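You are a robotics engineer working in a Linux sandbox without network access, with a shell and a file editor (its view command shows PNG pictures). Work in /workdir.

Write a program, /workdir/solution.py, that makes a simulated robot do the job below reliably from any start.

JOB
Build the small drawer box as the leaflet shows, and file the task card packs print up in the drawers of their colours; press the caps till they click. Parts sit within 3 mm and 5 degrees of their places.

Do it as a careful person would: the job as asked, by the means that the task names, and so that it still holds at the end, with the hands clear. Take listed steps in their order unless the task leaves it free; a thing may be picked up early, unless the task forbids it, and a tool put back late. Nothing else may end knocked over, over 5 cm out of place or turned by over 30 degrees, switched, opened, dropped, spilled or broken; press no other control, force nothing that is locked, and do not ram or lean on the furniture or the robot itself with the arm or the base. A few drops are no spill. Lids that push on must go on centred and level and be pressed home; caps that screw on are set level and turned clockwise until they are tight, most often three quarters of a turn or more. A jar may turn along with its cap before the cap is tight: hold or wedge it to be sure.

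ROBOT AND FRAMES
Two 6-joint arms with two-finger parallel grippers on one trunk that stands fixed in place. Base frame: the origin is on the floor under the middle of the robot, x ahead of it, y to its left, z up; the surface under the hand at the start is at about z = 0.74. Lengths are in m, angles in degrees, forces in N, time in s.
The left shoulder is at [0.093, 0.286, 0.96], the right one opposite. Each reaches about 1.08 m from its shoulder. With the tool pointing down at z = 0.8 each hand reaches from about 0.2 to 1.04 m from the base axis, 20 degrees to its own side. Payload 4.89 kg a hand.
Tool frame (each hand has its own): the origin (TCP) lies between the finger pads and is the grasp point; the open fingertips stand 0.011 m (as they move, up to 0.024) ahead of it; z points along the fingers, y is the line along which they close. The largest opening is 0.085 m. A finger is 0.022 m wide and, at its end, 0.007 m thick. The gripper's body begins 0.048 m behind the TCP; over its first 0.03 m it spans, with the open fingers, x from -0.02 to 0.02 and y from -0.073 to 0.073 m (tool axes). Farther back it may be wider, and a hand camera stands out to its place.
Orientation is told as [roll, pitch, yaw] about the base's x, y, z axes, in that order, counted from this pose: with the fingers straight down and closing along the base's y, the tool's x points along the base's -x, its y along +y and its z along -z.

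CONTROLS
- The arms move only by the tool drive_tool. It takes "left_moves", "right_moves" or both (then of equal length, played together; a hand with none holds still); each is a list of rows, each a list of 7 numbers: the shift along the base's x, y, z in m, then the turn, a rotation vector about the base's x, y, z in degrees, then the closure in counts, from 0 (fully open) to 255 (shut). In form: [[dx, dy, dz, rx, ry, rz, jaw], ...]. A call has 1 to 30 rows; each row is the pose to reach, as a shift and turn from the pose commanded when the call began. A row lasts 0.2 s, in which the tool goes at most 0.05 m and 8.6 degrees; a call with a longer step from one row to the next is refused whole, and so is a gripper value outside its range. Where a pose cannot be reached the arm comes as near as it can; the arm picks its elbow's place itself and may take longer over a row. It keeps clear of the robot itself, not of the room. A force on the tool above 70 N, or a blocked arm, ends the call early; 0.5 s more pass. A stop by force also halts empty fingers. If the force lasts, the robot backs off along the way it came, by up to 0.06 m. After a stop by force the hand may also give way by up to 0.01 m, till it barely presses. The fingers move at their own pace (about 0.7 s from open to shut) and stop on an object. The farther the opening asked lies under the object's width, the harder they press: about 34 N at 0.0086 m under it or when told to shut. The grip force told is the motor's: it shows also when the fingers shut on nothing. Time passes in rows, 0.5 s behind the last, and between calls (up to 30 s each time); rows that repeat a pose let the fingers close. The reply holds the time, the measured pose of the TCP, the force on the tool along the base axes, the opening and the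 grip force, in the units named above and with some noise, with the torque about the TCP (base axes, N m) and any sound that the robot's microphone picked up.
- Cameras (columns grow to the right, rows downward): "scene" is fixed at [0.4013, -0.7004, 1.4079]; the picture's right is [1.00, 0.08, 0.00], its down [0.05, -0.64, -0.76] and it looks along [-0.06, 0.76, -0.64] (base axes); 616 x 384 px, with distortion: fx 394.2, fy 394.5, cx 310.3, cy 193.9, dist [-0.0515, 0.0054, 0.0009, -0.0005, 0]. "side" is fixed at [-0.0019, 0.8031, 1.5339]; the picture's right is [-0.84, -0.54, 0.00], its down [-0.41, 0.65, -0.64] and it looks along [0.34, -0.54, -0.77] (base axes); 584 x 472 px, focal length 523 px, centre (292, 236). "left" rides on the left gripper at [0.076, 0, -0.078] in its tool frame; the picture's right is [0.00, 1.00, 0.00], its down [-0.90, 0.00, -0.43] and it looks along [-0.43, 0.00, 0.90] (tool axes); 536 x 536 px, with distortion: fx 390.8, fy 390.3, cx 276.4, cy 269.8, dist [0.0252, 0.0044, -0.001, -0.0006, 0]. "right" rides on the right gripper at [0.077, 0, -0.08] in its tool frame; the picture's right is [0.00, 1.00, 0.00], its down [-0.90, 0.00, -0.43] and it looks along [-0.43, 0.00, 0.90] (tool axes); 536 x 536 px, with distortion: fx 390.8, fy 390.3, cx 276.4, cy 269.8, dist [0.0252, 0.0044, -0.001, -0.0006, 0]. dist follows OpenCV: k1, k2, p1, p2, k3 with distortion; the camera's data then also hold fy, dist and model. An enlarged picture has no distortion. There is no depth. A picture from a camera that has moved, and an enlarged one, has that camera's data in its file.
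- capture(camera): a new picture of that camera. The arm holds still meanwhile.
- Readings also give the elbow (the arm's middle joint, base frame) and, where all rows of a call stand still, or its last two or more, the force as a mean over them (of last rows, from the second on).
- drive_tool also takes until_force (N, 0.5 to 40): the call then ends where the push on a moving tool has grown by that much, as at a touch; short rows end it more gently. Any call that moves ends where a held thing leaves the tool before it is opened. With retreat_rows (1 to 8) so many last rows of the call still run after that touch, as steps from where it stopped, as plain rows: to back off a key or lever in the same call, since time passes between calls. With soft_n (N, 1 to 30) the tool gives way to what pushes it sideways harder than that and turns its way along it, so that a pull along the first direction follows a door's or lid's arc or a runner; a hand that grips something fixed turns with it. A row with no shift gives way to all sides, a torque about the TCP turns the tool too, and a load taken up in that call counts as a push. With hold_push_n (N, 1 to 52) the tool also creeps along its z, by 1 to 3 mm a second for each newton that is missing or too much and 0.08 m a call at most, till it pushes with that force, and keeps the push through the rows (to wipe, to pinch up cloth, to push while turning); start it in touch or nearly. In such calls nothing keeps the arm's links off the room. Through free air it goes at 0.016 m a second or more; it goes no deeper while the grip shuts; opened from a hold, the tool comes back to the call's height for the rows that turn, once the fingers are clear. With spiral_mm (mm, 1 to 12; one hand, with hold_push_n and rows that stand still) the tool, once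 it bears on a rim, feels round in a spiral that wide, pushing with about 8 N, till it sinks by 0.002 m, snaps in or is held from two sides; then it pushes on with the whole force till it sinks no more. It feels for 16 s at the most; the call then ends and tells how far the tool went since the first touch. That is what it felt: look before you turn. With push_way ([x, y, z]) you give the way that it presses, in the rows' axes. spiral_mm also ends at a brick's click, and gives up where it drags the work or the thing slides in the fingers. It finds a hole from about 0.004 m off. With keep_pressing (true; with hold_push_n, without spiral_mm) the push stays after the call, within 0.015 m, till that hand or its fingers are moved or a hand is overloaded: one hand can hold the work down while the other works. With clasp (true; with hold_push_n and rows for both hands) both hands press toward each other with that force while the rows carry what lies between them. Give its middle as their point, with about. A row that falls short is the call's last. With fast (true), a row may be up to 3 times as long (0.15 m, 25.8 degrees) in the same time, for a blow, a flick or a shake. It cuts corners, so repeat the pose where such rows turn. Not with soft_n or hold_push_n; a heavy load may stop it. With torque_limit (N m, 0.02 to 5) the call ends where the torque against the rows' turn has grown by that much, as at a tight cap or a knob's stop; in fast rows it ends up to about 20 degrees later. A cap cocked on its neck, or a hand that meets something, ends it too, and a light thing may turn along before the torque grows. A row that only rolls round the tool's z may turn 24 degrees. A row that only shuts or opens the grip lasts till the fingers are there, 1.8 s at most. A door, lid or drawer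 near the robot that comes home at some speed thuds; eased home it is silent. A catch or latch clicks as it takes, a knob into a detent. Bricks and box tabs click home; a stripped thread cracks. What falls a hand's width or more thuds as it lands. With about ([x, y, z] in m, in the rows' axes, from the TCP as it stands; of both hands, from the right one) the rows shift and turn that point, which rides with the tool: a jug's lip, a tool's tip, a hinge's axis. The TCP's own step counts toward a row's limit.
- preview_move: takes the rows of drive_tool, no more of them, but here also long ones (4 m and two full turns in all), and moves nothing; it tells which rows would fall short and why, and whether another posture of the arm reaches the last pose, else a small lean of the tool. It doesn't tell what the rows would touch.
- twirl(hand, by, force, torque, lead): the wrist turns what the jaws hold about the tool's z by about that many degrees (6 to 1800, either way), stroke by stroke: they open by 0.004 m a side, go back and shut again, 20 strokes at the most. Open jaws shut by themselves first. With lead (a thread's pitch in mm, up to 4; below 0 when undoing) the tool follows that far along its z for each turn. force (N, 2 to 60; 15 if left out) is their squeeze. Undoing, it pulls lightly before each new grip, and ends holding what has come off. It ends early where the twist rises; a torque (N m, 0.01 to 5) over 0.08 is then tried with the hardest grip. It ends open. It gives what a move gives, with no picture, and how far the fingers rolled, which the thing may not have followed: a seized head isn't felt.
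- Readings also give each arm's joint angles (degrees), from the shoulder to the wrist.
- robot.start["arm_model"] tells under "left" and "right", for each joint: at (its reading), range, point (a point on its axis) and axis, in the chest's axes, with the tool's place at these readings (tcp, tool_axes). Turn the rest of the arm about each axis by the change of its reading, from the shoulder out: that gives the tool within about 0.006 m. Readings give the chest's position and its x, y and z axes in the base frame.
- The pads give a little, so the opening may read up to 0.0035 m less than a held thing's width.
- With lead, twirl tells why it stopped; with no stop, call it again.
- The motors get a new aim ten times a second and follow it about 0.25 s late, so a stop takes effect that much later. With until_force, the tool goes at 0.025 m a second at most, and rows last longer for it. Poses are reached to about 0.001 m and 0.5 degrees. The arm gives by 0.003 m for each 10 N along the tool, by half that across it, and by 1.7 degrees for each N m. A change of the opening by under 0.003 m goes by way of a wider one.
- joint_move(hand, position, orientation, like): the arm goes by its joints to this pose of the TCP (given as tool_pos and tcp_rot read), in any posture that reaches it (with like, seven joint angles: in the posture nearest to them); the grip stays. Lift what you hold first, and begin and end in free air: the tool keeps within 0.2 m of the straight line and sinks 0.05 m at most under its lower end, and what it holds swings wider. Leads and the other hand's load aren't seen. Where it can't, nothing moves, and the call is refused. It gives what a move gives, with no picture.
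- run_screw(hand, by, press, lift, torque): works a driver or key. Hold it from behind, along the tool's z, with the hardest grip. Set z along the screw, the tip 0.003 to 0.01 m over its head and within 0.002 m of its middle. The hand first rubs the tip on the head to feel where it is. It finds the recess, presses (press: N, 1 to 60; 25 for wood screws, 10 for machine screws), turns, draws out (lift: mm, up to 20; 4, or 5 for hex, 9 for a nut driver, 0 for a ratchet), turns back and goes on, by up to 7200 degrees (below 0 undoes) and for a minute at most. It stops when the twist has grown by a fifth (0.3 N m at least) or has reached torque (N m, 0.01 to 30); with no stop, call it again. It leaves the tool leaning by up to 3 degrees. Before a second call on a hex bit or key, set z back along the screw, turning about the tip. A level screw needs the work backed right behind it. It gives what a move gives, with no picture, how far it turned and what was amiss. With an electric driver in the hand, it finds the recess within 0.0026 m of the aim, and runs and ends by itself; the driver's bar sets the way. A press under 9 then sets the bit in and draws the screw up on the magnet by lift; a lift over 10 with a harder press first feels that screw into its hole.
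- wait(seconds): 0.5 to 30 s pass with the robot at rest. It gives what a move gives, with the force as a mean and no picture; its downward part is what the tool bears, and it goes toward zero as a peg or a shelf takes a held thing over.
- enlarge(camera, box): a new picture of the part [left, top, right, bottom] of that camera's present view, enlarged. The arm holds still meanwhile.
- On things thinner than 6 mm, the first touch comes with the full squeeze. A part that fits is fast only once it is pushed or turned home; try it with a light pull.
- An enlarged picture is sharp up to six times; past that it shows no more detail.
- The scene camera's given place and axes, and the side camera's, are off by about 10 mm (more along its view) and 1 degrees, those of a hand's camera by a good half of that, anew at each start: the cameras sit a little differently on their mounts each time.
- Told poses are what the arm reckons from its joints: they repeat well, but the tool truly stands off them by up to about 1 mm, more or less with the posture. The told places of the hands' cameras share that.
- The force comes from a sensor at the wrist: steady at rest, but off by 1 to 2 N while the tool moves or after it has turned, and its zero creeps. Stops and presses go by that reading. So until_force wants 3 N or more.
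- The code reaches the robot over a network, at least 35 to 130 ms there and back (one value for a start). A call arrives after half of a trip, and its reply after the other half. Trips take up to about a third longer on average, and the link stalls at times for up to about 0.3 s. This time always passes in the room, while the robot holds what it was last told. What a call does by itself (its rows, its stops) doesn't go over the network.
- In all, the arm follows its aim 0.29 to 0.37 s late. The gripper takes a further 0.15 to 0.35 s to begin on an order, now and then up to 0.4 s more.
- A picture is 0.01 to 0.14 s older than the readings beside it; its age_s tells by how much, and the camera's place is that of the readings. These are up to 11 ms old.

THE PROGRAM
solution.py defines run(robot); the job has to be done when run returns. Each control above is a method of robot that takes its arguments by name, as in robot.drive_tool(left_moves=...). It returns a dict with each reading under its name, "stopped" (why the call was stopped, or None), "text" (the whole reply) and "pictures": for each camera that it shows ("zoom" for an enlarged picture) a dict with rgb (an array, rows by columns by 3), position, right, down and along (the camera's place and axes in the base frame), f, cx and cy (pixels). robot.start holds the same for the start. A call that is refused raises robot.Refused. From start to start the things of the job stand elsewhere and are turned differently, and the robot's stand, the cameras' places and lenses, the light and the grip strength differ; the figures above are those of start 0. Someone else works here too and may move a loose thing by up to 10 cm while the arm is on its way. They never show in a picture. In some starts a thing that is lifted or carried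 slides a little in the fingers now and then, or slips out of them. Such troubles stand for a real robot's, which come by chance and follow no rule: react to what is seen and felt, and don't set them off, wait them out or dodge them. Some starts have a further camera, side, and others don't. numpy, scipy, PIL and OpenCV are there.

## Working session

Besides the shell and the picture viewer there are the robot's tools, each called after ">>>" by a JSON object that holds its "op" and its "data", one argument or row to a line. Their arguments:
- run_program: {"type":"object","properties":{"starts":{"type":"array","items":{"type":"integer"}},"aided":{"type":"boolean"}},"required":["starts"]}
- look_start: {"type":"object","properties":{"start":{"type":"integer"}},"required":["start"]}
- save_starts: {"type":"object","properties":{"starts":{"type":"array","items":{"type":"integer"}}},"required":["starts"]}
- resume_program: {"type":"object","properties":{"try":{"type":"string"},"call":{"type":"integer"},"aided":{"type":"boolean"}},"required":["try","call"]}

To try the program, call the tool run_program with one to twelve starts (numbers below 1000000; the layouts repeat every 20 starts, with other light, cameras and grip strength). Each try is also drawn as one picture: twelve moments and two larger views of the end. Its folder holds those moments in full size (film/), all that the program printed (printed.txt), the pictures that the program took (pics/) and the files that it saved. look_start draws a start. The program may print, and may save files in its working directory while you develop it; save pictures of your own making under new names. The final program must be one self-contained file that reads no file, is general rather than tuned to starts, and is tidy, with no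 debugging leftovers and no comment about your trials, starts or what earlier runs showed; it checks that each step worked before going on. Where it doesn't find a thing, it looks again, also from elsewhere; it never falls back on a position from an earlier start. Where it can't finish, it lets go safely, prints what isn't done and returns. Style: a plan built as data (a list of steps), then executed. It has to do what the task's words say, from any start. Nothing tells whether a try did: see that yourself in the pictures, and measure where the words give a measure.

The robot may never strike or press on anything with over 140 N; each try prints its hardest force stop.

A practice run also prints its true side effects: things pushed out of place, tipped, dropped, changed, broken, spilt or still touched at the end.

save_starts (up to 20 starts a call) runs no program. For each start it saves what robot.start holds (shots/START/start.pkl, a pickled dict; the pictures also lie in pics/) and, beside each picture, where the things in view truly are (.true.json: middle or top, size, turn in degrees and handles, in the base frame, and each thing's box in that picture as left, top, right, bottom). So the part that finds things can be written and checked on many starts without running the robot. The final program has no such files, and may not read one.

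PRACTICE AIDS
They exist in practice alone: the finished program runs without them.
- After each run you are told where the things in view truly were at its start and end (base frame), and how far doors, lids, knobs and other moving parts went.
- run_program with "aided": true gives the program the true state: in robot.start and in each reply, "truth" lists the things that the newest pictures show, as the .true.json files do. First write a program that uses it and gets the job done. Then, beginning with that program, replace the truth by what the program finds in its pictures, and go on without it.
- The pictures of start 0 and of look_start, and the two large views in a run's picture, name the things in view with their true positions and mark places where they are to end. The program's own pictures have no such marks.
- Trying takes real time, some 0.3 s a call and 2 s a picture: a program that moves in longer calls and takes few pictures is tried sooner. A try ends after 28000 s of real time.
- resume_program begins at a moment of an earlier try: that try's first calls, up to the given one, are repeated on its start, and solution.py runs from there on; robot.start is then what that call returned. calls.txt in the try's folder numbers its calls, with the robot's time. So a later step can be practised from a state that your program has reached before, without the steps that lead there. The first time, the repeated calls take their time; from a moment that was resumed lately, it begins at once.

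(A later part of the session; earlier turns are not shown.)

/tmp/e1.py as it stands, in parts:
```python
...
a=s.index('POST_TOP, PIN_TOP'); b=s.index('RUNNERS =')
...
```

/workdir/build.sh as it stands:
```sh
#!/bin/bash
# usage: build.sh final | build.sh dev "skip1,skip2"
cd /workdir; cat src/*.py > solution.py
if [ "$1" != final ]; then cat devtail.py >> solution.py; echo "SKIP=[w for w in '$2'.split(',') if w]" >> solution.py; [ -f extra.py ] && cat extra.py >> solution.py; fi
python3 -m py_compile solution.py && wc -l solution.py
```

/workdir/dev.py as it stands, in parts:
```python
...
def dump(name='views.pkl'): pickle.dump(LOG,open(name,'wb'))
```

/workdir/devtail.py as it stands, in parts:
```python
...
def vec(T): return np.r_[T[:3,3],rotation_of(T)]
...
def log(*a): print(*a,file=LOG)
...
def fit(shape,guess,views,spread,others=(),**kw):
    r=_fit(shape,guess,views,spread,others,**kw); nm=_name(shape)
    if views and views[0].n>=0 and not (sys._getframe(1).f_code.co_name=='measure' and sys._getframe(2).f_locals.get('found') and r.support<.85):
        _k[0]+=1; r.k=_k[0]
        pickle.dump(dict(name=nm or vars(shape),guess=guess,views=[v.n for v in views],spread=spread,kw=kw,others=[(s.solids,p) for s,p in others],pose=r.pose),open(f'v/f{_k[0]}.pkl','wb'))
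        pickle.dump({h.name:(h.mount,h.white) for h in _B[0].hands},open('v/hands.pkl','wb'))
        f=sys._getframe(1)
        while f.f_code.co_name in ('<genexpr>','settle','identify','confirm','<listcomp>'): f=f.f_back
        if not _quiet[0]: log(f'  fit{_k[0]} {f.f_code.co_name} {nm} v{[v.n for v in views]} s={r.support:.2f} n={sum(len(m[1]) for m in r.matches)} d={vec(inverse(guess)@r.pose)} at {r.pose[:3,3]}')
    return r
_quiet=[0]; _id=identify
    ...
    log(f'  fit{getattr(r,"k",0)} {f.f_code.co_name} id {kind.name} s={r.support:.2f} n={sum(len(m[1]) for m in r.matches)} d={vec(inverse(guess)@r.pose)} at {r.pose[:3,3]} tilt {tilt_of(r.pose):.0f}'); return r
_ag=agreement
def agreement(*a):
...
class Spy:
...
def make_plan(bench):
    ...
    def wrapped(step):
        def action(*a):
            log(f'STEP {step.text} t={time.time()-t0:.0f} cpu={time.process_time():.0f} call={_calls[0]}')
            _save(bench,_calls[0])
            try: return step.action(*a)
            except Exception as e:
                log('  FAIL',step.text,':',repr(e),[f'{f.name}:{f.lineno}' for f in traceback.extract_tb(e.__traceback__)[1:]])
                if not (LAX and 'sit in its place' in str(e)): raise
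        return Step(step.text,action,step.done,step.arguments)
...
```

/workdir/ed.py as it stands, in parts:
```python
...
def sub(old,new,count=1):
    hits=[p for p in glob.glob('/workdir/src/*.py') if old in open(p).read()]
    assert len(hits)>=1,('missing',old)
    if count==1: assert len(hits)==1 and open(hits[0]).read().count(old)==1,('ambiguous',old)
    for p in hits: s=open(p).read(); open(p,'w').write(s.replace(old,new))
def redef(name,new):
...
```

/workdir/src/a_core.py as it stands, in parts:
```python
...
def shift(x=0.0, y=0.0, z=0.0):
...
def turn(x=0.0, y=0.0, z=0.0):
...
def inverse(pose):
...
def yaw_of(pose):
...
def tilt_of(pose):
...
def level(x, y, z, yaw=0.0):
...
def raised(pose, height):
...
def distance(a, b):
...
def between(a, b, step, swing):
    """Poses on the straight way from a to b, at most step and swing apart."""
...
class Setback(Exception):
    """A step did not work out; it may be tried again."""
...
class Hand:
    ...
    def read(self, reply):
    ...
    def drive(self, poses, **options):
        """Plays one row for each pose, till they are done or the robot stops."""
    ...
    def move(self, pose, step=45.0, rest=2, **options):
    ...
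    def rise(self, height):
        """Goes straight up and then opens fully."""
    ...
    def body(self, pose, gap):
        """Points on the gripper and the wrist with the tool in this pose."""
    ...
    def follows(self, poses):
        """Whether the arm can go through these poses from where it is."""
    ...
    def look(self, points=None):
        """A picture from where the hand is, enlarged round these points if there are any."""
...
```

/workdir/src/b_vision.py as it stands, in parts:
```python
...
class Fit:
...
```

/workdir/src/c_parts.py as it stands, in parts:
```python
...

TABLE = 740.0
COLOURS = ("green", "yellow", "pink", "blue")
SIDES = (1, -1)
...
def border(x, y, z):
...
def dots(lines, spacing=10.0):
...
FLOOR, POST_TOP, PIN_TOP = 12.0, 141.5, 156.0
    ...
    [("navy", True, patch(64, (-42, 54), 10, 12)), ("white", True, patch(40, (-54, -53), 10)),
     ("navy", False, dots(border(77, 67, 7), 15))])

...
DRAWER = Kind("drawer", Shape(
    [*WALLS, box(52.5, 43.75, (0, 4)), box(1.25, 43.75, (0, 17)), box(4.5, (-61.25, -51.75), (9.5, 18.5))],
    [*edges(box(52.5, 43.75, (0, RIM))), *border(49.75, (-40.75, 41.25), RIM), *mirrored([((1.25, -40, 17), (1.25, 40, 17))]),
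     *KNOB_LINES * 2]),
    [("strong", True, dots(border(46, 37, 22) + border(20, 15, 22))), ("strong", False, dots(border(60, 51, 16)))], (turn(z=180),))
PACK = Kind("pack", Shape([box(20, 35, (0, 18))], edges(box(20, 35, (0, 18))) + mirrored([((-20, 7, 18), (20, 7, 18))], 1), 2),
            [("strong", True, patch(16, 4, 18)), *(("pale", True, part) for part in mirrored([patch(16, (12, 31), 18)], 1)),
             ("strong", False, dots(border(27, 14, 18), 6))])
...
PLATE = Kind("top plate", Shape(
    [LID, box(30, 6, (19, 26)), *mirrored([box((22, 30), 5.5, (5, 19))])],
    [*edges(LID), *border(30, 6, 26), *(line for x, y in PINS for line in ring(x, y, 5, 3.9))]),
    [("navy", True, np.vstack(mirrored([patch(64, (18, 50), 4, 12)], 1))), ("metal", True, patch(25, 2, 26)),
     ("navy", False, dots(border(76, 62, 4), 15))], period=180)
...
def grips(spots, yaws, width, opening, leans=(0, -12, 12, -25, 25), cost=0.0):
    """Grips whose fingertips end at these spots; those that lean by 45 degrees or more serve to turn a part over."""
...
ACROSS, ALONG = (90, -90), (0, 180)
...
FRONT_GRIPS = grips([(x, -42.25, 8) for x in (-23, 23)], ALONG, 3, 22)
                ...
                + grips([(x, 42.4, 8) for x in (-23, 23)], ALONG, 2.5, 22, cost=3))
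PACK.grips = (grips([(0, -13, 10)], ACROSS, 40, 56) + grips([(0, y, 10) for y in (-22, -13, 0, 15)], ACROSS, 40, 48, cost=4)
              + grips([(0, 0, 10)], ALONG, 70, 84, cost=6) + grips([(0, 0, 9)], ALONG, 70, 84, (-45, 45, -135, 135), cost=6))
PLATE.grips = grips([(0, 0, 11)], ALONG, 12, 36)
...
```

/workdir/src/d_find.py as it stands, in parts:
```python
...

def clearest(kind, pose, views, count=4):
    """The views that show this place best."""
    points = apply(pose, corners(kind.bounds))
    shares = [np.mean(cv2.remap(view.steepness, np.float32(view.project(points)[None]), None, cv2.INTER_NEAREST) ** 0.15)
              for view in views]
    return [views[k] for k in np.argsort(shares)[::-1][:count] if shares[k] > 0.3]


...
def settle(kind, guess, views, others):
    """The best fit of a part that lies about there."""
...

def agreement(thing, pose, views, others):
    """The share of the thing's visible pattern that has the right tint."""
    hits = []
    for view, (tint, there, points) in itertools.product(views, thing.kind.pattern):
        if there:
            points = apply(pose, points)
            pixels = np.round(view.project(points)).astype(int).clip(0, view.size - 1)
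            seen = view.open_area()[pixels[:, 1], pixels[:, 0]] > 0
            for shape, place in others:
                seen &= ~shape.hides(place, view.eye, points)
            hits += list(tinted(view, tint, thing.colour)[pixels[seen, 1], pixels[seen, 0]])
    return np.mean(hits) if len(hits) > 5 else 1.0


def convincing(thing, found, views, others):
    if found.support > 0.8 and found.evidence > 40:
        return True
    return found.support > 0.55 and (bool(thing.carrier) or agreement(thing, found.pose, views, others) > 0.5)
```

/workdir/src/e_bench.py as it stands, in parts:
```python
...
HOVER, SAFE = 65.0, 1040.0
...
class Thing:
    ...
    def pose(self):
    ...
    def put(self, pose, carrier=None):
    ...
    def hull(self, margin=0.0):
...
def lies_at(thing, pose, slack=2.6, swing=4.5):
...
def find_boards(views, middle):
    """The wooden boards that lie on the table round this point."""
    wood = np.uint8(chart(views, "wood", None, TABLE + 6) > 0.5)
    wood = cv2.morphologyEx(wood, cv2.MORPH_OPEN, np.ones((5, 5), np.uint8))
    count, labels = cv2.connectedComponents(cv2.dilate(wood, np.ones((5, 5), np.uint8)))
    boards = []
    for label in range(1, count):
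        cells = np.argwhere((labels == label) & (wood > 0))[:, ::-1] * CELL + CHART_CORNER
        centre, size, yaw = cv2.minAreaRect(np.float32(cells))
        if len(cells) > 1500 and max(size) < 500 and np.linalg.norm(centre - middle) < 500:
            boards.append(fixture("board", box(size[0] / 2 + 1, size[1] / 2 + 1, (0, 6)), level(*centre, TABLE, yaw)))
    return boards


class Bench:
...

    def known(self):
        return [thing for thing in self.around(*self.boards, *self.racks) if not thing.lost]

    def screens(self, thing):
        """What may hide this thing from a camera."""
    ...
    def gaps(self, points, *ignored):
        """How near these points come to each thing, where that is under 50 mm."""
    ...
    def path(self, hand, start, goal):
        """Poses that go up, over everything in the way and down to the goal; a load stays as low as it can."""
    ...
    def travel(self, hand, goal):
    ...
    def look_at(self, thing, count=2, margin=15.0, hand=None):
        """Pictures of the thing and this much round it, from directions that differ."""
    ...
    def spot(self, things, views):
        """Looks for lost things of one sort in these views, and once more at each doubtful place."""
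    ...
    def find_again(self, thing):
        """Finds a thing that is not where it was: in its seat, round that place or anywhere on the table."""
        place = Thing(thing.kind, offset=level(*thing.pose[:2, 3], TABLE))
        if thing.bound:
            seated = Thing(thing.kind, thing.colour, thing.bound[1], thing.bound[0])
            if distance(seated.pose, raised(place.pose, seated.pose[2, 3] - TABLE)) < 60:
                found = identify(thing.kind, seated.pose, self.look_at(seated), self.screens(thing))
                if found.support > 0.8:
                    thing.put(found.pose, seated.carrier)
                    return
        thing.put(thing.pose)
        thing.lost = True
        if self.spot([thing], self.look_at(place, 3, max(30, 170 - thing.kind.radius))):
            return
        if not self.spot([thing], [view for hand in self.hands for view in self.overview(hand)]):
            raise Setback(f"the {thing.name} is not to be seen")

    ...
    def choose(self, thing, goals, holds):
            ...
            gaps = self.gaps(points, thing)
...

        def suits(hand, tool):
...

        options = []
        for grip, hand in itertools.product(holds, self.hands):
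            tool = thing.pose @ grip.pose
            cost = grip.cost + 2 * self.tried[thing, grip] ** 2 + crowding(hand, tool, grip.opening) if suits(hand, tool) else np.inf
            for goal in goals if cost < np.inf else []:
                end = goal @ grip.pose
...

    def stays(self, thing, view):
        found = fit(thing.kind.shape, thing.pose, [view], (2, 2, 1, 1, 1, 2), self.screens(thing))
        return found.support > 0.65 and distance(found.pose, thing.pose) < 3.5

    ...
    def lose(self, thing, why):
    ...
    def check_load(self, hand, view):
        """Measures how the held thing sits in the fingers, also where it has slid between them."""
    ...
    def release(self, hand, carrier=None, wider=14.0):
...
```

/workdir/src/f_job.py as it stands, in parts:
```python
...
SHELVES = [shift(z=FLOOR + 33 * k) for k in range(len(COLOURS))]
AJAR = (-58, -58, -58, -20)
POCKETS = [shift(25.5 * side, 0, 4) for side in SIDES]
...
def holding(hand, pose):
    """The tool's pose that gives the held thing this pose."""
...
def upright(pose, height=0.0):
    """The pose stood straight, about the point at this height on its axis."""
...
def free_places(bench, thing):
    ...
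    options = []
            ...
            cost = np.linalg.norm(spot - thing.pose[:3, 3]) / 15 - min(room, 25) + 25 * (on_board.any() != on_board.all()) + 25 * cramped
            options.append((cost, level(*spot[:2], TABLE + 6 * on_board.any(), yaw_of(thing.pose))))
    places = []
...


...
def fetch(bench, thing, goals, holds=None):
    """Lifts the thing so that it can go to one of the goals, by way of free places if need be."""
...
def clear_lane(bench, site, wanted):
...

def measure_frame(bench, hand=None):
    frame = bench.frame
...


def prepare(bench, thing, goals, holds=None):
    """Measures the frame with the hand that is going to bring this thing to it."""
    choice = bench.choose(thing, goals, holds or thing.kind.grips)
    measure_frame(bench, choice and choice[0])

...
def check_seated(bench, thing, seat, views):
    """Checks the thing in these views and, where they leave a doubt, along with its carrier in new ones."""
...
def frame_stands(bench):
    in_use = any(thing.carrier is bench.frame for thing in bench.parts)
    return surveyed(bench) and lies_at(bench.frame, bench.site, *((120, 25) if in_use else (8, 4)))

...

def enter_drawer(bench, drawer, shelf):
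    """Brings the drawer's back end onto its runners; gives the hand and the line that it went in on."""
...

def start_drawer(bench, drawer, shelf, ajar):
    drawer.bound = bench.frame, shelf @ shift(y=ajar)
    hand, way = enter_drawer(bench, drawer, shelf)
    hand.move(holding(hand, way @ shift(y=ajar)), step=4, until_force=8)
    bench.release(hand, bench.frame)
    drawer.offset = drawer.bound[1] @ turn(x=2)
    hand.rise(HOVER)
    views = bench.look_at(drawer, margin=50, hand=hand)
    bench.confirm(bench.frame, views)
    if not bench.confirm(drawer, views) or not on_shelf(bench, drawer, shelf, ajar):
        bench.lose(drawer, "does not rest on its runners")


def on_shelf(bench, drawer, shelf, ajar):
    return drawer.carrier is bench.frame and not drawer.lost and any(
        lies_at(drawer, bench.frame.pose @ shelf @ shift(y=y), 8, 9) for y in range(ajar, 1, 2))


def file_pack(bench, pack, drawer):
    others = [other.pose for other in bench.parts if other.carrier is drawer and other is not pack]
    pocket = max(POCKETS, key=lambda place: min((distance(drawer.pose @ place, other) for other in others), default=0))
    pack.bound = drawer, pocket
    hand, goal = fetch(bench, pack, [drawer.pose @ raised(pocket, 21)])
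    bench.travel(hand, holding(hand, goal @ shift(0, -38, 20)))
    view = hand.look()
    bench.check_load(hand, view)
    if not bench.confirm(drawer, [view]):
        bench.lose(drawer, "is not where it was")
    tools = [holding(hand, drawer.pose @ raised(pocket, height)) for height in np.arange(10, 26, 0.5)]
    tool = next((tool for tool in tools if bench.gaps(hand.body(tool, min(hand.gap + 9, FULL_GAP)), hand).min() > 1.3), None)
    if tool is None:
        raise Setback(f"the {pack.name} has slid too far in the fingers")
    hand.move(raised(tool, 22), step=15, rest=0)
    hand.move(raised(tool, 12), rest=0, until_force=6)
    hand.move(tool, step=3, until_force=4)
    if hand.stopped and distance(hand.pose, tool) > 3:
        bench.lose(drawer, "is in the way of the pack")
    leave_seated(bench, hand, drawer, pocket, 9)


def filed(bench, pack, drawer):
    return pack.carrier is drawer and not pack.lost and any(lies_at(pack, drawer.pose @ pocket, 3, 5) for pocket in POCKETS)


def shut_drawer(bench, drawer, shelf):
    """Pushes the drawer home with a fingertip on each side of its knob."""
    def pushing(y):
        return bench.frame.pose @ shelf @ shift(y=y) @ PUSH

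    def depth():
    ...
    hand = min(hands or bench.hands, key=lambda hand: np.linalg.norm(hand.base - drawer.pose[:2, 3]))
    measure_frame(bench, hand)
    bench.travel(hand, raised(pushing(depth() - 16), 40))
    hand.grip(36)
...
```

```bash
cd /workdir; cp -r src src_025; cat > /tmp/e.py <<'E'
import sys; sys.path.insert(0,'/workdir')
from ed import *
sub('''("navy", False, dots(border(77, 67, 7), 15))])''','''("navy", False, dots(border(77, 67, 7), 15))], (turn(z=180),))''')
sub('''PACK.grips = (grips([(0, -13, 10)], ACROSS, 40, 56) + grips([(0, y, 10) for y in (-22, -13, 0, 15)], ACROSS, 40, 48, cost=4)
''','''FOOT_GRIPS = [grip for y, cost in ((-22, 0), (-13, 5)) for opening in (56, 48)
              for grip in grips([(0, y, 10)], ACROSS, 40, opening, cost=cost + (56 - opening) / 2)]
PACK.grips = (grips([(0, 0, 10)], ACROSS, 40, 56) + grips([(0, y, 10) for y in (-22, -11, 0, 11, 22)], ACROSS, 40, 48, cost=4)
''')
sub('''def clearest(''','''def bedded(pose):
    """The pose laid flat on the table or a board, if it nearly is."""
    floor = TABLE + BOARD * (pose[2, 3] > TABLE + BOARD / 2)
    return level(*pose[:2, 3], floor, yaw_of(pose)) if abs(pose[2, 3] - floor) < 2.2 and tilt_of(pose) < 1.6 else pose


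def clearest(''')
sub('TABLE = 740.0\n','TABLE, BOARD = 740.0, 6.0\n')
sub('TABLE + 6) > 0.5','TABLE + BOARD) > 0.5')
sub('size[1] / 2 + 1, (0, 6))','size[1] / 2 + 1, (0, BOARD))')
sub('TABLE + 6 * on_board.any()','TABLE + BOARD * on_board.any()')
sub('found.support > 0.55 and (bool','found.support > 0.66 and (bool')
sub('''def agreement(''','''def sweep(kind, guess, views, others, reach):
    """The best fit of a part that may have been pushed this far."""
    best, steps = Fit(guess), range(-reach, reach + 1, 12)
    for x, y, yaw in sorted(itertools.product(steps, steps, (-16, -8, 0, 8, 16)), key=lambda way: np.hypot(*way[:2]) + 3 * abs(way[2])):
        best = max(best, settle(kind, guess @ level(x, y, 0, yaw), views, others), key=lambda found: found.support)
        if best.support > 0.8:
            break
    return settle(kind, best.pose, views, others)


def agreement(''')
redef('confirm','''
    def confirm(self, thing, views, method=settle, *limits):
        """Whether the views show the thing about where it is thought to be; if so, its place is put right."""
        found = method(thing.kind, thing.pose, views, self.screens(thing), *limits)
        good = convincing(thing, found, views, self.screens(thing))
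        if good:
            thing.put(found.pose, thing.carrier)
        return good
''')
sub('''        thing.put(thing.pose)
        thing.lost = True
        if self.spot([thing], self.look_at(place, 3, max(30, 170 - thing.kind.radius))):
            return
''','''        thing.put(thing.pose)
        thing.lost = True
        views = self.look_at(place, 3, max(30, 170 - thing.kind.radius))
        if self.spot([thing], views) or thing is self.frame and self.confirm(thing, views, sweep, 96):
            return
''')
redef('measure_frame','''
def measure_frame(bench, views):
    frame = bench.frame
    if not bench.confirm(frame, views, sweep, 24):
        bench.lose(frame, "is not where it was")
    frame.put(bedded(upright(frame.pose, 70)))
''')
sub('measure_frame(bench, choice and choice[0])','measure_frame(bench, bench.look_at(bench.frame, hand=choice and choice[0]))')
sub('    measure_frame(bench, hand)\n','    measure_frame(bench, bench.look_at(bench.frame, hand=hand))\n')
sub('''        tool = thing.pose @ grip.pose
        hand.grip(grip.opening)
''','''        if thing.kind in (DRAWER, PACK, PLATE):
            thing.put(bedded(thing.pose), thing.carrier)
        tool = thing.pose @ grip.pose
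        hand.grip(grip.opening)
''')
sub('AJAR = (-58, -58, -58, -20)','AJAR = (-58, -58, -58, -11)')
redef('enter_drawer','''
def threading(shelf, side):
    """Poses in the frame that lead a drawer in with one back corner first.

    The corner goes to its post and down onto its runner, which line the drawer up before the rest follows.
    """
    high, dip = (3, 10) if shelf[2, 3] > FLOOR else (-0.3, -1)
    stages = [(-3, -52, 8, 5, dip), (-3, -52, high, 5, dip), (-3, -40, high, 5, dip), (2, -40, high, 5, dip),
              (2, -40, high, 0, dip), (1, -40, -0.5, 0, dip), (0.5, -38, -0.3, 0, 0)]
    return [shelf @ shift((52.5 + x) * side, y, z) @ turn(z=yaw * side) @ turn(x=pitch) @ shift(-52.5 * side, -43.75)
            for x, y, z, yaw, pitch in stages]
''')
redef('start_drawer','''
def start_drawer(bench, drawer, shelf, ajar):
    """Brings the empty drawer so far onto its runners that it stays there."""
    frame, seat = bench.frame, shelf @ shift(y=ajar)
    drawer.bound = frame, seat
    clear_lane(bench, frame.pose, drawer)
    prepare(bench, drawer, [frame.pose @ seat], FRONT_GRIPS)
    hand, _ = fetch(bench, drawer, [frame.pose @ seat], FRONT_GRIPS)
    outside, gripped = frame.pose @ shelf @ shift(0, -122, 12), drawer.offset
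    bench.travel(hand, holding(hand, outside))
    bench.check_load(hand, hand.look())
    if lies_at(drawer, hand.pose @ gripped, 2.2, 1.5):
        drawer.offset = gripped
    bench.tried[drawer] += 1
    way = [holding(hand, frame.pose @ pose) for pose in (*threading(shelf, SIDES[bench.tried[drawer] % 2]), raised(seat, 0.3))]
    hand.move(way[0], step=10, rest=0)
    hand.drive([pose for a, b in zip(way, way[1:]) for pose in (*between(a, b, 4, 3), b)], until_force=14)
    if hand.stopped or not bench.stays(frame, hand.look(), 7):
        hand.move(shift(*(outside[:2, 3] - drawer.pose[:2, 3])) @ hand.pose, step=5)
        bench.lose(frame, f"has caught the {drawer.name} at its opening")
    bench.release(hand, frame)
    hand.rise(HOVER)
    views = bench.look_at(drawer, margin=50, hand=hand)
    drawer.offset, drawer.lost = seat @ turn(x=2), True
    measure_frame(bench, views)
    if not bench.confirm(drawer, views) or not on_shelf(bench, drawer, shelf, ajar):
        bench.lose(drawer, "does not rest on its runners")
''')
sub('''    def stays(self, thing, view):''','''    def stays(self, thing, view, slack=3.5):''')
sub('distance(found.pose, thing.pose) < 3.5','distance(found.pose, thing.pose) < slack')
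redef('file_pack','''
def file_pack(bench, pack, drawer):
    """The fingers don't fit into the drawer, so the pack's far end is set down first and the held end let go."""
    def tilted(height):
        return drawer.pose @ pocket @ shift(0, 34.6 + height / 6, height) @ turn(x=-15) @ shift(y=-35)

    others = [other.pose for other in bench.parts if other.carrier is drawer and other is not pack]
    pocket = max(POCKETS, key=lambda place: min((distance(drawer.pose @ place, other) for other in others), default=0))
    pack.bound = drawer, pocket
    hand, goal = fetch(bench, pack, [tilted(14)], FOOT_GRIPS)
    bench.travel(hand, holding(hand, shift(*drawer.pose[:3, :3] @ [0, -38, 24]) @ goal))
    view = hand.look()
    bench.check_load(hand, view)
    if not bench.confirm(drawer, [view]):
        bench.lose(drawer, "is not where it was")
    tools = [holding(hand, tilted(height)) for height in np.arange(0.5, 16, 0.5)]
    tool = next((tool for tool in tools if bench.gaps(hand.body(tool, hand.gap + 9), hand).min() > 1.3), None)
    if tool is None:
        raise Setback(f"the {pack.name} has slid too far in the fingers")
    hand.move(raised(tool, 34), step=15, rest=0)
    hand.move(raised(tool, 27), rest=0, until_force=6)
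    hand.move(tool, step=4, until_force=4)
    if hand.stopped and distance(hand.pose, tool) > 4:
        bench.lose(drawer, "is in the way of the pack")
    bench.release(hand, drawer, 9)
    pack.offset = pocket
    hand.rise(HOVER)
    views = [hand.look(drawer.hull(5))]
    bench.confirm(drawer, views)
    check_seated(bench, pack, pocket, views)
''')
E
python3 /tmp/e.py; cat mock.py | head -80
```

```text
exec(open('off.py').read())
import traceback
class R:
    class Refused(Exception): pass
    def __init__(s): s.start=pickle.load(open('shots/0/start.pkl','rb')); s.st=dict(s.start); s.rows=0
    def preview_move(s,**k): return {'text':''}
    def drive_tool(s,**k):
        n='left' if 'left_moves' in k else 'right'; rows=np.array(k[n+'_moves']); r=rows[-1]; s.rows+=len(rows)
        assert np.linalg.norm(np.diff(np.vstack([[0,0,0],rows[:,:3]]),axis=0),axis=1).max()<=0.05
        Rs=Rotation.from_rotvec(np.vstack([[0,0,0],rows[:,3:6]]),degrees=True); assert np.degrees((Rs[1:]*Rs[:-1].inv()).magnitude()).max()<=8.6
        s.st[n+'_tool_pos']=np.array(s.st[n+'_tool_pos'])+r[:3]
        s.st[n+'_tcp_rot']=(Rs[-1]*Rotation.from_euler('xyz',s.st[n+'_tcp_rot'],degrees=True)).as_euler('xyz',degrees=True)
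        g=np.interp(r[6],[0,60,130,200,255],[85.3,65.2,42.3,18.4,0])
        if r[6]==255:
            g=s.st[n+'_finger_gap']*1000; f=sys._getframe(1)
            while f and not isinstance(f.f_locals.get('grip'),Grip): f=f.f_back
            if f: g=f.f_locals['grip'].width-1
        s.st[n+'_finger_gap']=g/1000; s.st['heard']='snap' if k.get('until_force')==14 else None; return s.st
def state(s):
    r=R(); b=Bench(r); d=pickle.load(open(f'st/{s}.pkl','rb'))
    for t,p in zip(b.parts,d['parts']): t.put(p)
    fx=[fixture(*f) for f in d['fix']]; b.leaflet,b.boards=fx[0],fx[1:]
    b.area=table_area(b); return r,b
Hand.look=lambda s,p=None: types.SimpleNamespace(hand=s)
_la=lay_aside
def lay_aside(b,t): ASIDE.append(t.name); _la(b,t)
Bench.confirm=lambda *a,**k: True
Bench.check_load=lambda *a,**k: True
fit=lambda shape,guess,*a,**k: Fit(guess,1.0)
def plan_view(b,S=.4):
    im=np.full((int(760*S),int(1320*S),3),200,'u1'); P=lambda p: np.int32(np.c_[700-p[:,1],920-p[:,0]]*S)
    col={'green':(0,160,0),'yellow':(0,210,240),'pink':(160,100,240),'blue':(230,140,40),None:(70,20,20)}
    for t in b.boards: cv2.fillConvexPoly(im,cv2.convexHull(P(t.hull())),(140,180,210))
    L=apply(b.leaflet.pose,patch(b.leaflet.kind.bounds[:,0],b.leaflet.kind.bounds[:,1],0,5)); cv2.fillConvexPoly(im,cv2.convexHull(P(L[L[:,2]>740])),(255,255,255))
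    cv2.polylines(im,[P(b.area[:,0])],True,(90,90,90))
    for t in b.parts: cv2.fillConvexPoly(im,cv2.convexHull(P(t.hull())),col[t.colour])
    if b.site is not None: cv2.polylines(im,[cv2.convexHull(P(apply(b.site,corners(LANE.bounds))))],True,(0,0,255))
    return im
if __name__=='__main__':
    ims=[]
    for s in map(int,sys.argv[1:]):
        r,b=state(s); t0=time.time(); out=''; ASIDE=[]
        try: b.site=choose_site(b); out=[t.name for t in in_lane(b,b.site)]
        except Setback as e: print(e)
        ims.append(plan_view(b))
        for st in make_plan(b)[3:]:
            try: st.action(b,*st.arguments)
            except Exception as e: print(s,"FAIL",st.text,repr(e),[vec(a.pose) for a in st.arguments if isinstance(a,Thing)],vec(b.frame.pose)); break
        print(s,len(out),ASIDE,b.site[:2,3],'rows',r.rows,'cpu',round(time.time()-t0))
    sheet(ims,3)
```

```bash
cd /workdir; cat > /tmp/e.py <<'E'
import sys; sys.path.insert(0,'/workdir')
from ed import *
sub('''        if self.spot([thing], views) or thing is self.frame and self.confirm(thing, views, sweep, 96):''',
'''        if self.confirm(thing, views, sweep, 96) if self.riders(thing) else self.spot([thing], views):''')
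sub('''    def known(self):''','''    def riders(self, carrier):
        return [thing for thing in self.parts if thing.carrier is carrier]

    def known(self):''')
sub('''    in_use = any(thing.carrier is bench.frame for thing in bench.parts)
''','')
sub('if in_use else','if bench.riders(bench.frame) else')
sub('[other.pose for other in bench.parts if other.carrier is drawer and other is not pack]','[other.pose for other in bench.riders(drawer) if other is not pack]')
E
python3 /tmp/e.py; python3 - <<'E'
s=open('/workdir/devtail.py').read()
s=s.replace('''_ag=agreement''','''_sw=sweep
def sweep(kind,guess,*a):
    k=_k[0]; _quiet[0]=2
    try: r=_sw(kind,guess,*a)
    finally: _quiet[0]=0
    log(f'  fit{getattr(r,"k",0)} sweep {kind.name} x{_k[0]-k} s={r.support:.2f} n={sum(len(m[1]) for m in r.matches)} d={vec(inverse(guess)@r.pose)} at {r.pose[:3,3]}'); return r
_ag=agreement''')
s=s.replace('''        pickle.dump(dict(name=nm''','''        if _quiet[0]<2 or sys._getframe(2).f_locals.get('best') is None or sys._getframe(2).f_locals['best'].pose is guess: pickle.dump(dict(name=nm''')
s=s.replace('''            try: return step.action(*a)
''','''            try:
                step.action(*a)
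                if a[1:] and a[1].carrier: log('  SEAT',step.text,vec(a[1].offset))
''')
open('/workdir/devtail.py','w').write(s)
E
./build.sh dev ""; python3 mock.py 0 1 2 3 4 5 6 7 8 9
```

```text
1815 solution.py
0 FAIL start the green drawer on its runners Setback('the green drawer does not rest on its runners') [array([366.43, 150.44, 752.  ,   1.57,  -1.57, -89.99])] [424.43 150.44 740.     0.     0.   -90.  ]
0 2 ['blue pack', 'cap'] [424.43 150.44] rows 790 cpu 5
1 FAIL start the green drawer on its runners Setback('the green drawer does not rest on its runners') [array([419.03,  -1.51, 752.  ,   1.57,  -1.57, -89.99])] [477.03  -1.51 740.     0.     0.   -90.  ]
1 0 [] [477.03  -1.51] rows 596 cpu 2
2 FAIL start the green drawer on its runners Setback('the green drawer does not rest on its runners') [array([433.83,  98.51, 752.  ,   1.57,  -1.57, -89.99])] [491.83  98.51 740.     0.     0.   -90.  ]
2 1 ['cap'] [491.83  98.51] rows 690 cpu 5
3 FAIL start the green drawer on its runners Setback('the green drawer does not rest on its runners') [array([549.52, 194.83, 752.  ,   1.57,  -1.57, -89.99])] [607.52 194.83 740.     0.     0.   -90.  ]
3 0 [] [607.52 194.83] rows 682 cpu 3
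4 FAIL start the green drawer on its runners Setback('the green drawer does not rest on its runners') [array([383.9 , 210.27, 752.  ,   1.57,  -1.57, -89.99])] [441.9  210.27 740.     0.     0.   -90.  ]
4 1 ['pink drawer'] [441.9  210.27] rows 725 cpu 3
5 FAIL start the green drawer on its runners Setback('the green drawer does not rest on its runners') [array([459.58,  95.66, 752.  ,   1.57,  -1.57, -89.99])] [517.58  95.66 740.     0.     0.   -90.  ]
5 1 ['pink pack'] [517.58  95.66] rows 749 cpu 4
6 FAIL start the green drawer on its runners Setback('the green drawer does not rest on its runners') [array([486.82, 143.9 , 752.  ,   1.57,  -1.57, -89.99])] [544.82 143.9  740.     0.     0.   -90.  ]
6 0 [] [544.82 143.9 ] rows 704 cpu 3
7 FAIL start the green drawer on its runners Setback('the green drawer does not rest on its runners') [array([378.21, 149.63, 752.  ,   1.57,  -1.57, -89.99])] [436.21 149.63 740.     0.     0.   -90.  ]
7 2 ['green drawer', 'blue pack'] [436.21 149.63] rows 813 cpu 5
8 FAIL start the green drawer on its runners Setback('the green drawer does not rest on its runners') [array([513.9 , 176.25, 752.  ,   1.57,  -1.57, -89.99])] [571.9  176.25 740.     0.     0.   -90.  ]
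8 1 ['green pack'] [571.9  176.25] rows 718 cpu 4
9 FAIL start the green drawer on its runners Setback('the green drawer does not rest on its runners') [array([437.37,  25.41, 752.  ,   1.57,  -1.57, -89.99])] [495.37  25.41 740.     0.     0.   -90.  ]
9 2 ['green pack', 'cap'] [495.37  25.41] rows 820 cpu 6
```

```bash
cd /workdir; sed -i 's/^Bench.confirm=.*/Bench.confirm=lambda b,t,*a,**k: setattr(t,"lost",False) or True/' mock.py; (python3 mock.py 0 1 2 3 4 5 6 7 8 9 > /tmp/m1 &  python3 mock.py 10 11 12 13 14 15 16 17 18 19 > /tmp/m2 2>&1; wait; cat /tmp/m1 /tmp/m2 | cut -c1-220)
```

```text
0 2 ['blue pack', 'cap'] [424.43 150.44] rows 3288 cpu 14
1 0 ['green pack', 'yellow pack', 'pink pack'] [477.03  -1.51] rows 3113 cpu 14
2 1 ['cap', 'yellow pack', 'pink pack'] [491.83  98.51] rows 3361 cpu 17
3 0 [] [607.52 194.83] rows 3099 cpu 12
4 1 ['pink drawer', 'yellow drawer', 'pink pack', 'blue drawer'] [441.9  210.27] rows 3289 cpu 15
5 1 ['pink pack'] [517.58  95.66] rows 3205 cpu 14
6 0 [] [544.82 143.9 ] rows 3103 cpu 14
7 2 ['green drawer', 'blue pack', 'pink pack'] [436.21 149.63] rows 3219 cpu 16
8 1 ['green pack'] [571.9  176.25] rows 3185 cpu 15
9 2 ['green pack', 'cap'] [495.37  25.41] rows 3205 cpu 16
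Traceback (most recent call last):
  File "/workdir/mock.py", line 42, in <module>
    r,b=state(s); t0=time.time(); out=''; ASIDE=[]
        ~~~~~^^^
  File "/workdir/mock.py", line 20, in state
    r=R(); b=Bench(r); d=pickle.load(open(f'st/{s}.pkl','rb'))
                                     ~~~~^^^^^^^^^^^^^^^^^^^^
FileNotFoundError: [Errno 2] No such file or directory: 'st/10.pkl'
```

>>> {"op": "run_program", "data": {
  "starts": [2,13,1,4,7,5],
  "aided": true
}}

```text
start 2: the simulator could not run this start; take another

start 13: the simulator could not run this start; take another

start 1: the simulator could not run this start; take another

start 4: the program ran to its end; ended at 853 s after 547 calls; force stops 0; side effects: none; picture: runs/026_start4/film.png
truly, at the start (base frame, m): drawer box frame middle [0.461, 0.18, 0.818], turned -90.0 degrees; side panel middle [0.485, 0.026, 0.81], turned -90.0 degrees; side panel middle [0.485, -0.054, 0.81], turned -90.0 degrees; back panel middle [0.485, -0.012, 0.81], turned -90.0 degrees; green card drawer middle [0.567, 0.484, 0.758], turned -71.0 degrees; green task card pack middle [0.252, -0.161, 0.755], turned 26.0 degrees; green task card pack middle [0.451, -0.221, 0.755], turned 167.0 degrees; yellow card drawer middle [0.32, 0.516, 0.76], turned -69.0 degrees; yellow task card pack middle [0.228, 0.013, 0.755], turned -126.0 degrees; yellow task card pack middle [0.371, -0.256, 0.754], turned 15.0 degrees; pink card drawer middle [0.278, 0.236, 0.757], turned -46.0 degrees; pink task card pack middle [0.259, -0.277, 0.752], turned -122.0 degrees; pink task card pack middle [0.37, 0.019, 0.755], turned -88.0 degrees; blue card drawer middle [0.291, 0.38, 0.76],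 turned -90.0 degrees; blue task card pack middle [0.419, -0.12, 0.755], turned 108.0 degrees; blue task card pack middle [0.272, 0.104, 0.749], turned 137.0 degrees
truly, at the end (base frame, m): drawer box frame middle [0.439, 0.211, 0.818], turned -90.0 degrees; side panel middle [0.485, 0.038, 0.798], turned -90.0 degrees; side panel middle [0.44, 0.157, 0.816], turned 90.0 degrees; back panel middle [0.487, 0.211, 0.816], turned 0.0 degrees; green card drawer middle [0.567, 0.484, 0.758], turned -71.0 degrees; green task card pack middle [0.252, -0.161, 0.755], turned 26.0 degrees; green task card pack middle [0.451, -0.221, 0.755], turned 167.0 degrees; yellow card drawer middle [0.32, 0.516, 0.76], turned -69.0 degrees; yellow task card pack middle [0.228, 0.013, 0.755], turned -126.0 degrees; yellow task card pack middle [0.371, -0.256, 0.754], turned 15.0 degrees; pink card drawer middle [0.434, 0.375, 0.76], turned -91.0 degrees; pink task card pack middle [0.259, -0.277, 0.752], turned -122.0 degrees; pink task card pack middle [0.37, 0.019, 0.755], turned -88.0 degrees; blue card drawer middle [0.292, 0.38, 0.76], turned -90.0 degrees; blue task card pack middle [0.419, -0.12, 0.755], turned 108.0 degrees; blue task card pack middle [0.272, 0.104, 0.749], turned 137.0 degrees
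While trying to slide in side panel 1: something slipped out of the right hand.
While trying to slide in side panel 2: the side panel does not sit in the fingers as it should.
While trying to find what has moved: the side panel is not to be seen.
While trying to find what has moved: the side panel is not to be seen.
While trying to find what has moved: the side panel is not to be seen.
While trying to find what has moved: the side panel is not to be seen.
While trying to find what has moved: the side panel is not to be seen.
While trying to find what has moved: the side panel is not to be seen.
Not done: find what has moved; slide in side panel 2; start the green drawer on its runners; file green pack 1; file green pack 2; shut the green drawer; start the yellow drawer on its runners; file yellow pack 1; file yellow pack 2; shut the yellow drawer; start the pink drawer on its runners; file pink pack 1; file pink pack 2; shut the pink drawer; start the blue drawer on its runners; file blue pack 1; file blue pack 2; shut the blue drawer; set the top plate on the pins; press on cap 1; press on cap 2; press on cap 3; press on cap 4.

start 7: the program ran to its end; ended at 654 s after 438 calls; force stops 0; side effects: none; picture: runs/026_start7/film.png
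truly, at the start (base frame, m): drawer box frame middle [0.418, 0.149, 0.818], turned -91.0 degrees; side panel middle [0.485, -0.024, 0.81], turned -90.0 degrees; side panel middle [0.485, -0.104, 0.81], turned -90.0 degrees; back panel middle [0.485, -0.062, 0.81], turned -90.0 degrees; green card drawer middle [0.261, 0.19, 0.754], turned -91.0 degrees; green task card pack middle [0.24, -0.173, 0.755], turned 31.0 degrees; green task card pack middle [0.456, -0.392, 0.749], turned -59.0 degrees; yellow card drawer middle [0.269, 0.538, 0.76], turned 20.0 degrees; yellow task card pack middle [0.311, -0.039, 0.755], turned 35.0 degrees; yellow task card pack middle [0.298, -0.333, 0.752], turned -179.0 degrees; pink card drawer middle [0.435, 0.53, 0.76], turned -92.0 degrees; pink task card pack middle [0.221, -0.275, 0.754], turned -66.0 degrees; pink task card pack middle [0.517, -0.151, 0.755], turned -99.0 degrees; blue card drawer middle [0.254, 0.337, 0.76], turned 130.0 degrees; blue task card pack middle [0.268, 0.073, 0.749], turned 162.0 degrees; blue task card pack middle [0.389, -0.231, 0.755], turned -77.0 degrees
truly, at the end (base frame, m): drawer box frame middle [0.418, 0.149, 0.818], turned -91.0 degrees; side panel middle [0.485, -0.024, 0.81], turned -90.0 degrees; side panel middle [0.485, -0.104, 0.81], turned -90.0 degrees; back panel middle [0.485, -0.062, 0.81], turned -90.0 degrees; green card drawer middle [0.457, 0.369, 0.76], turned -91.0 degrees; green task card pack middle [0.24, -0.173, 0.755], turned 31.0 degrees; green task card pack middle [0.456, -0.392, 0.749], turned -59.0 degrees; yellow card drawer middle [0.269, 0.538, 0.76], turned 20.0 degrees; yellow task card pack middle [0.311, -0.039, 0.755], turned 35.0 degrees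; yellow task card pack middle [0.298, -0.333, 0.752], turned -179.0 degrees; pink card drawer middle [0.435, 0.53, 0.76], turned -91.0 degrees; pink task card pack middle [0.221, -0.275, 0.754], turned -66.0 degrees; pink task card pack middle [0.517, -0.151, 0.755], turned -99.0 degrees; blue card drawer middle [0.254, 0.337, 0.76], turned 130.0 degrees; blue task card pack middle [0.289, -0.033, 0.773], turned -175.0 degrees; blue task card pack middle [0.389, -0.231, 0.755], turned -77.0 degrees
While trying to stand the frame with its front to the robot: something slipped out of the left hand.
While trying to find what has moved: the blue pack is not to be seen.
While trying to find what has moved: the blue pack is not to be seen.
While trying to find what has moved: the blue pack is not to be seen.
While trying to find what has moved: the blue pack is not to be seen.
While trying to find what has moved: the blue pack is not to be seen.
While trying to find what has moved: the blue pack is not to be seen.
Not done: find what has moved; stand the frame with its front to the robot; slide in the back panel; slide in side panel 1; slide in side panel 2; start the green drawer on its runners; file green pack 1; file green pack 2; shut the green drawer; start the yellow drawer on its runners; file yellow pack 1; file yellow pack 2; shut the yellow drawer; start the pink drawer on its runners; file pink pack 1; file pink pack 2; shut the pink drawer; start the blue drawer on its runners; file blue pack 1; file blue pack 2; shut the blue drawer; set the top plate on the pins; press on cap 1; press on cap 2; press on cap 3; press on cap 4.

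start 5: the program ran to its end; ended at 987 s after 534 calls; force stops 0; side effects: none; picture: runs/026_start5/film.png
truly, at the start (base frame, m): drawer box frame middle [0.438, 0.086, 0.818], turned -53.0 degrees; side panel middle [0.527, -0.071, 0.81], turned -86.0 degrees; side panel middle [0.533, -0.151, 0.81], turned -86.0 degrees; back panel middle [0.53, -0.109, 0.81], turned -86.0 degrees; green card drawer middle [0.466, 0.28, 0.76], turned -90.0 degrees; green task card pack middle [0.436, -0.18, 0.755], turned -148.0 degrees; green task card pack middle [0.287, 0.046, 0.749], turned -129.0 degrees; yellow card drawer middle [0.32, 0.425, 0.76], turned -173.0 degrees; yellow task card pack middle [0.348, -0.079, 0.755], turned 41.0 degrees; yellow task card pack middle [0.45, -0.309, 0.755], turned -170.0 degrees; pink card drawer middle [0.466, 0.43, 0.76], turned -90.0 degrees; pink task card pack middle [0.363, -0.27, 0.755], turned 110.0 degrees; pink task card pack middle [0.595, 0.052, 0.749], turned 3.0 degrees; blue card drawer middle [0.341, 0.28, 0.76], turned -90.0 degrees; blue task card pack middle [0.258, -0.216, 0.752], turned 11.0 degrees; blue task card pack middle [0.372, -0.389, 0.752], turned 63.0 degrees
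truly, at the end (base frame, m): drawer box frame middle [0.526, 0.096, 0.818], turned -90.0 degrees; side panel middle [0.526, 0.151, 0.816], turned -90.0 degrees; side panel middle [0.525, 0.042, 0.816], turned 90.0 degrees; back panel middle [0.574, 0.096, 0.816], turned 0.0 degrees; green card drawer middle [0.519, 0.096, 0.766], turned 90.0 degrees; green task card pack middle [0.51, 0.121, 0.765], turned -90.0 degrees; green task card pack middle [0.51, 0.071, 0.765], turned -94.0 degrees; yellow card drawer middle [0.32, 0.425, 0.76], turned -173.0 degrees; yellow task card pack middle [0.348, -0.079, 0.755], turned 41.0 degrees; yellow task card pack middle [0.45, -0.309, 0.755], turned -170.0 degrees; pink card drawer middle [0.466, 0.43, 0.76], turned -90.0 degrees; pink task card pack middle [0.363, -0.27, 0.755], turned 110.0 degrees; pink task card pack middle [0.724, 0.376, 0.749], turned 93.0 degrees; blue card drawer middle [0.341, 0.28, 0.76], turned -90.0 degrees; blue task card pack middle [0.258, -0.216, 0.752], turned 11.0 degrees; blue task card pack middle [0.372, -0.389, 0.752], turned 63.0 degrees
While trying to stand the frame with its front to the robot: the frame is not where it was seen.
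While trying to start the green drawer on its runners: the frame is not where it was.
While trying to shut the green drawer: the green drawer is not to be seen in its place.
While trying to start the green drawer on its runners: the green drawer is not where it was seen.
While trying to start the green drawer on its runners: the green drawer is not where it was seen.
While trying to start the green drawer on its runners: the green drawer is not where it was seen.
While trying to start the green drawer on its runners: the green drawer is not where it was seen.
While trying to start the green drawer on its runners: the green drawer is not where it was seen.
Not done: start the green drawer on its runners; shut the green drawer; start the yellow drawer on its runners; file yellow pack 1; file yellow pack 2; shut the yellow drawer; start the pink drawer on its runners; file pink pack 1; file pink pack 2; shut the pink drawer; start the blue drawer on its runners; file blue pack 1; file blue pack 2; shut the blue drawer; set the top plate on the pins; press on cap 1; press on cap 2; press on cap 3; press on cap 4.
```

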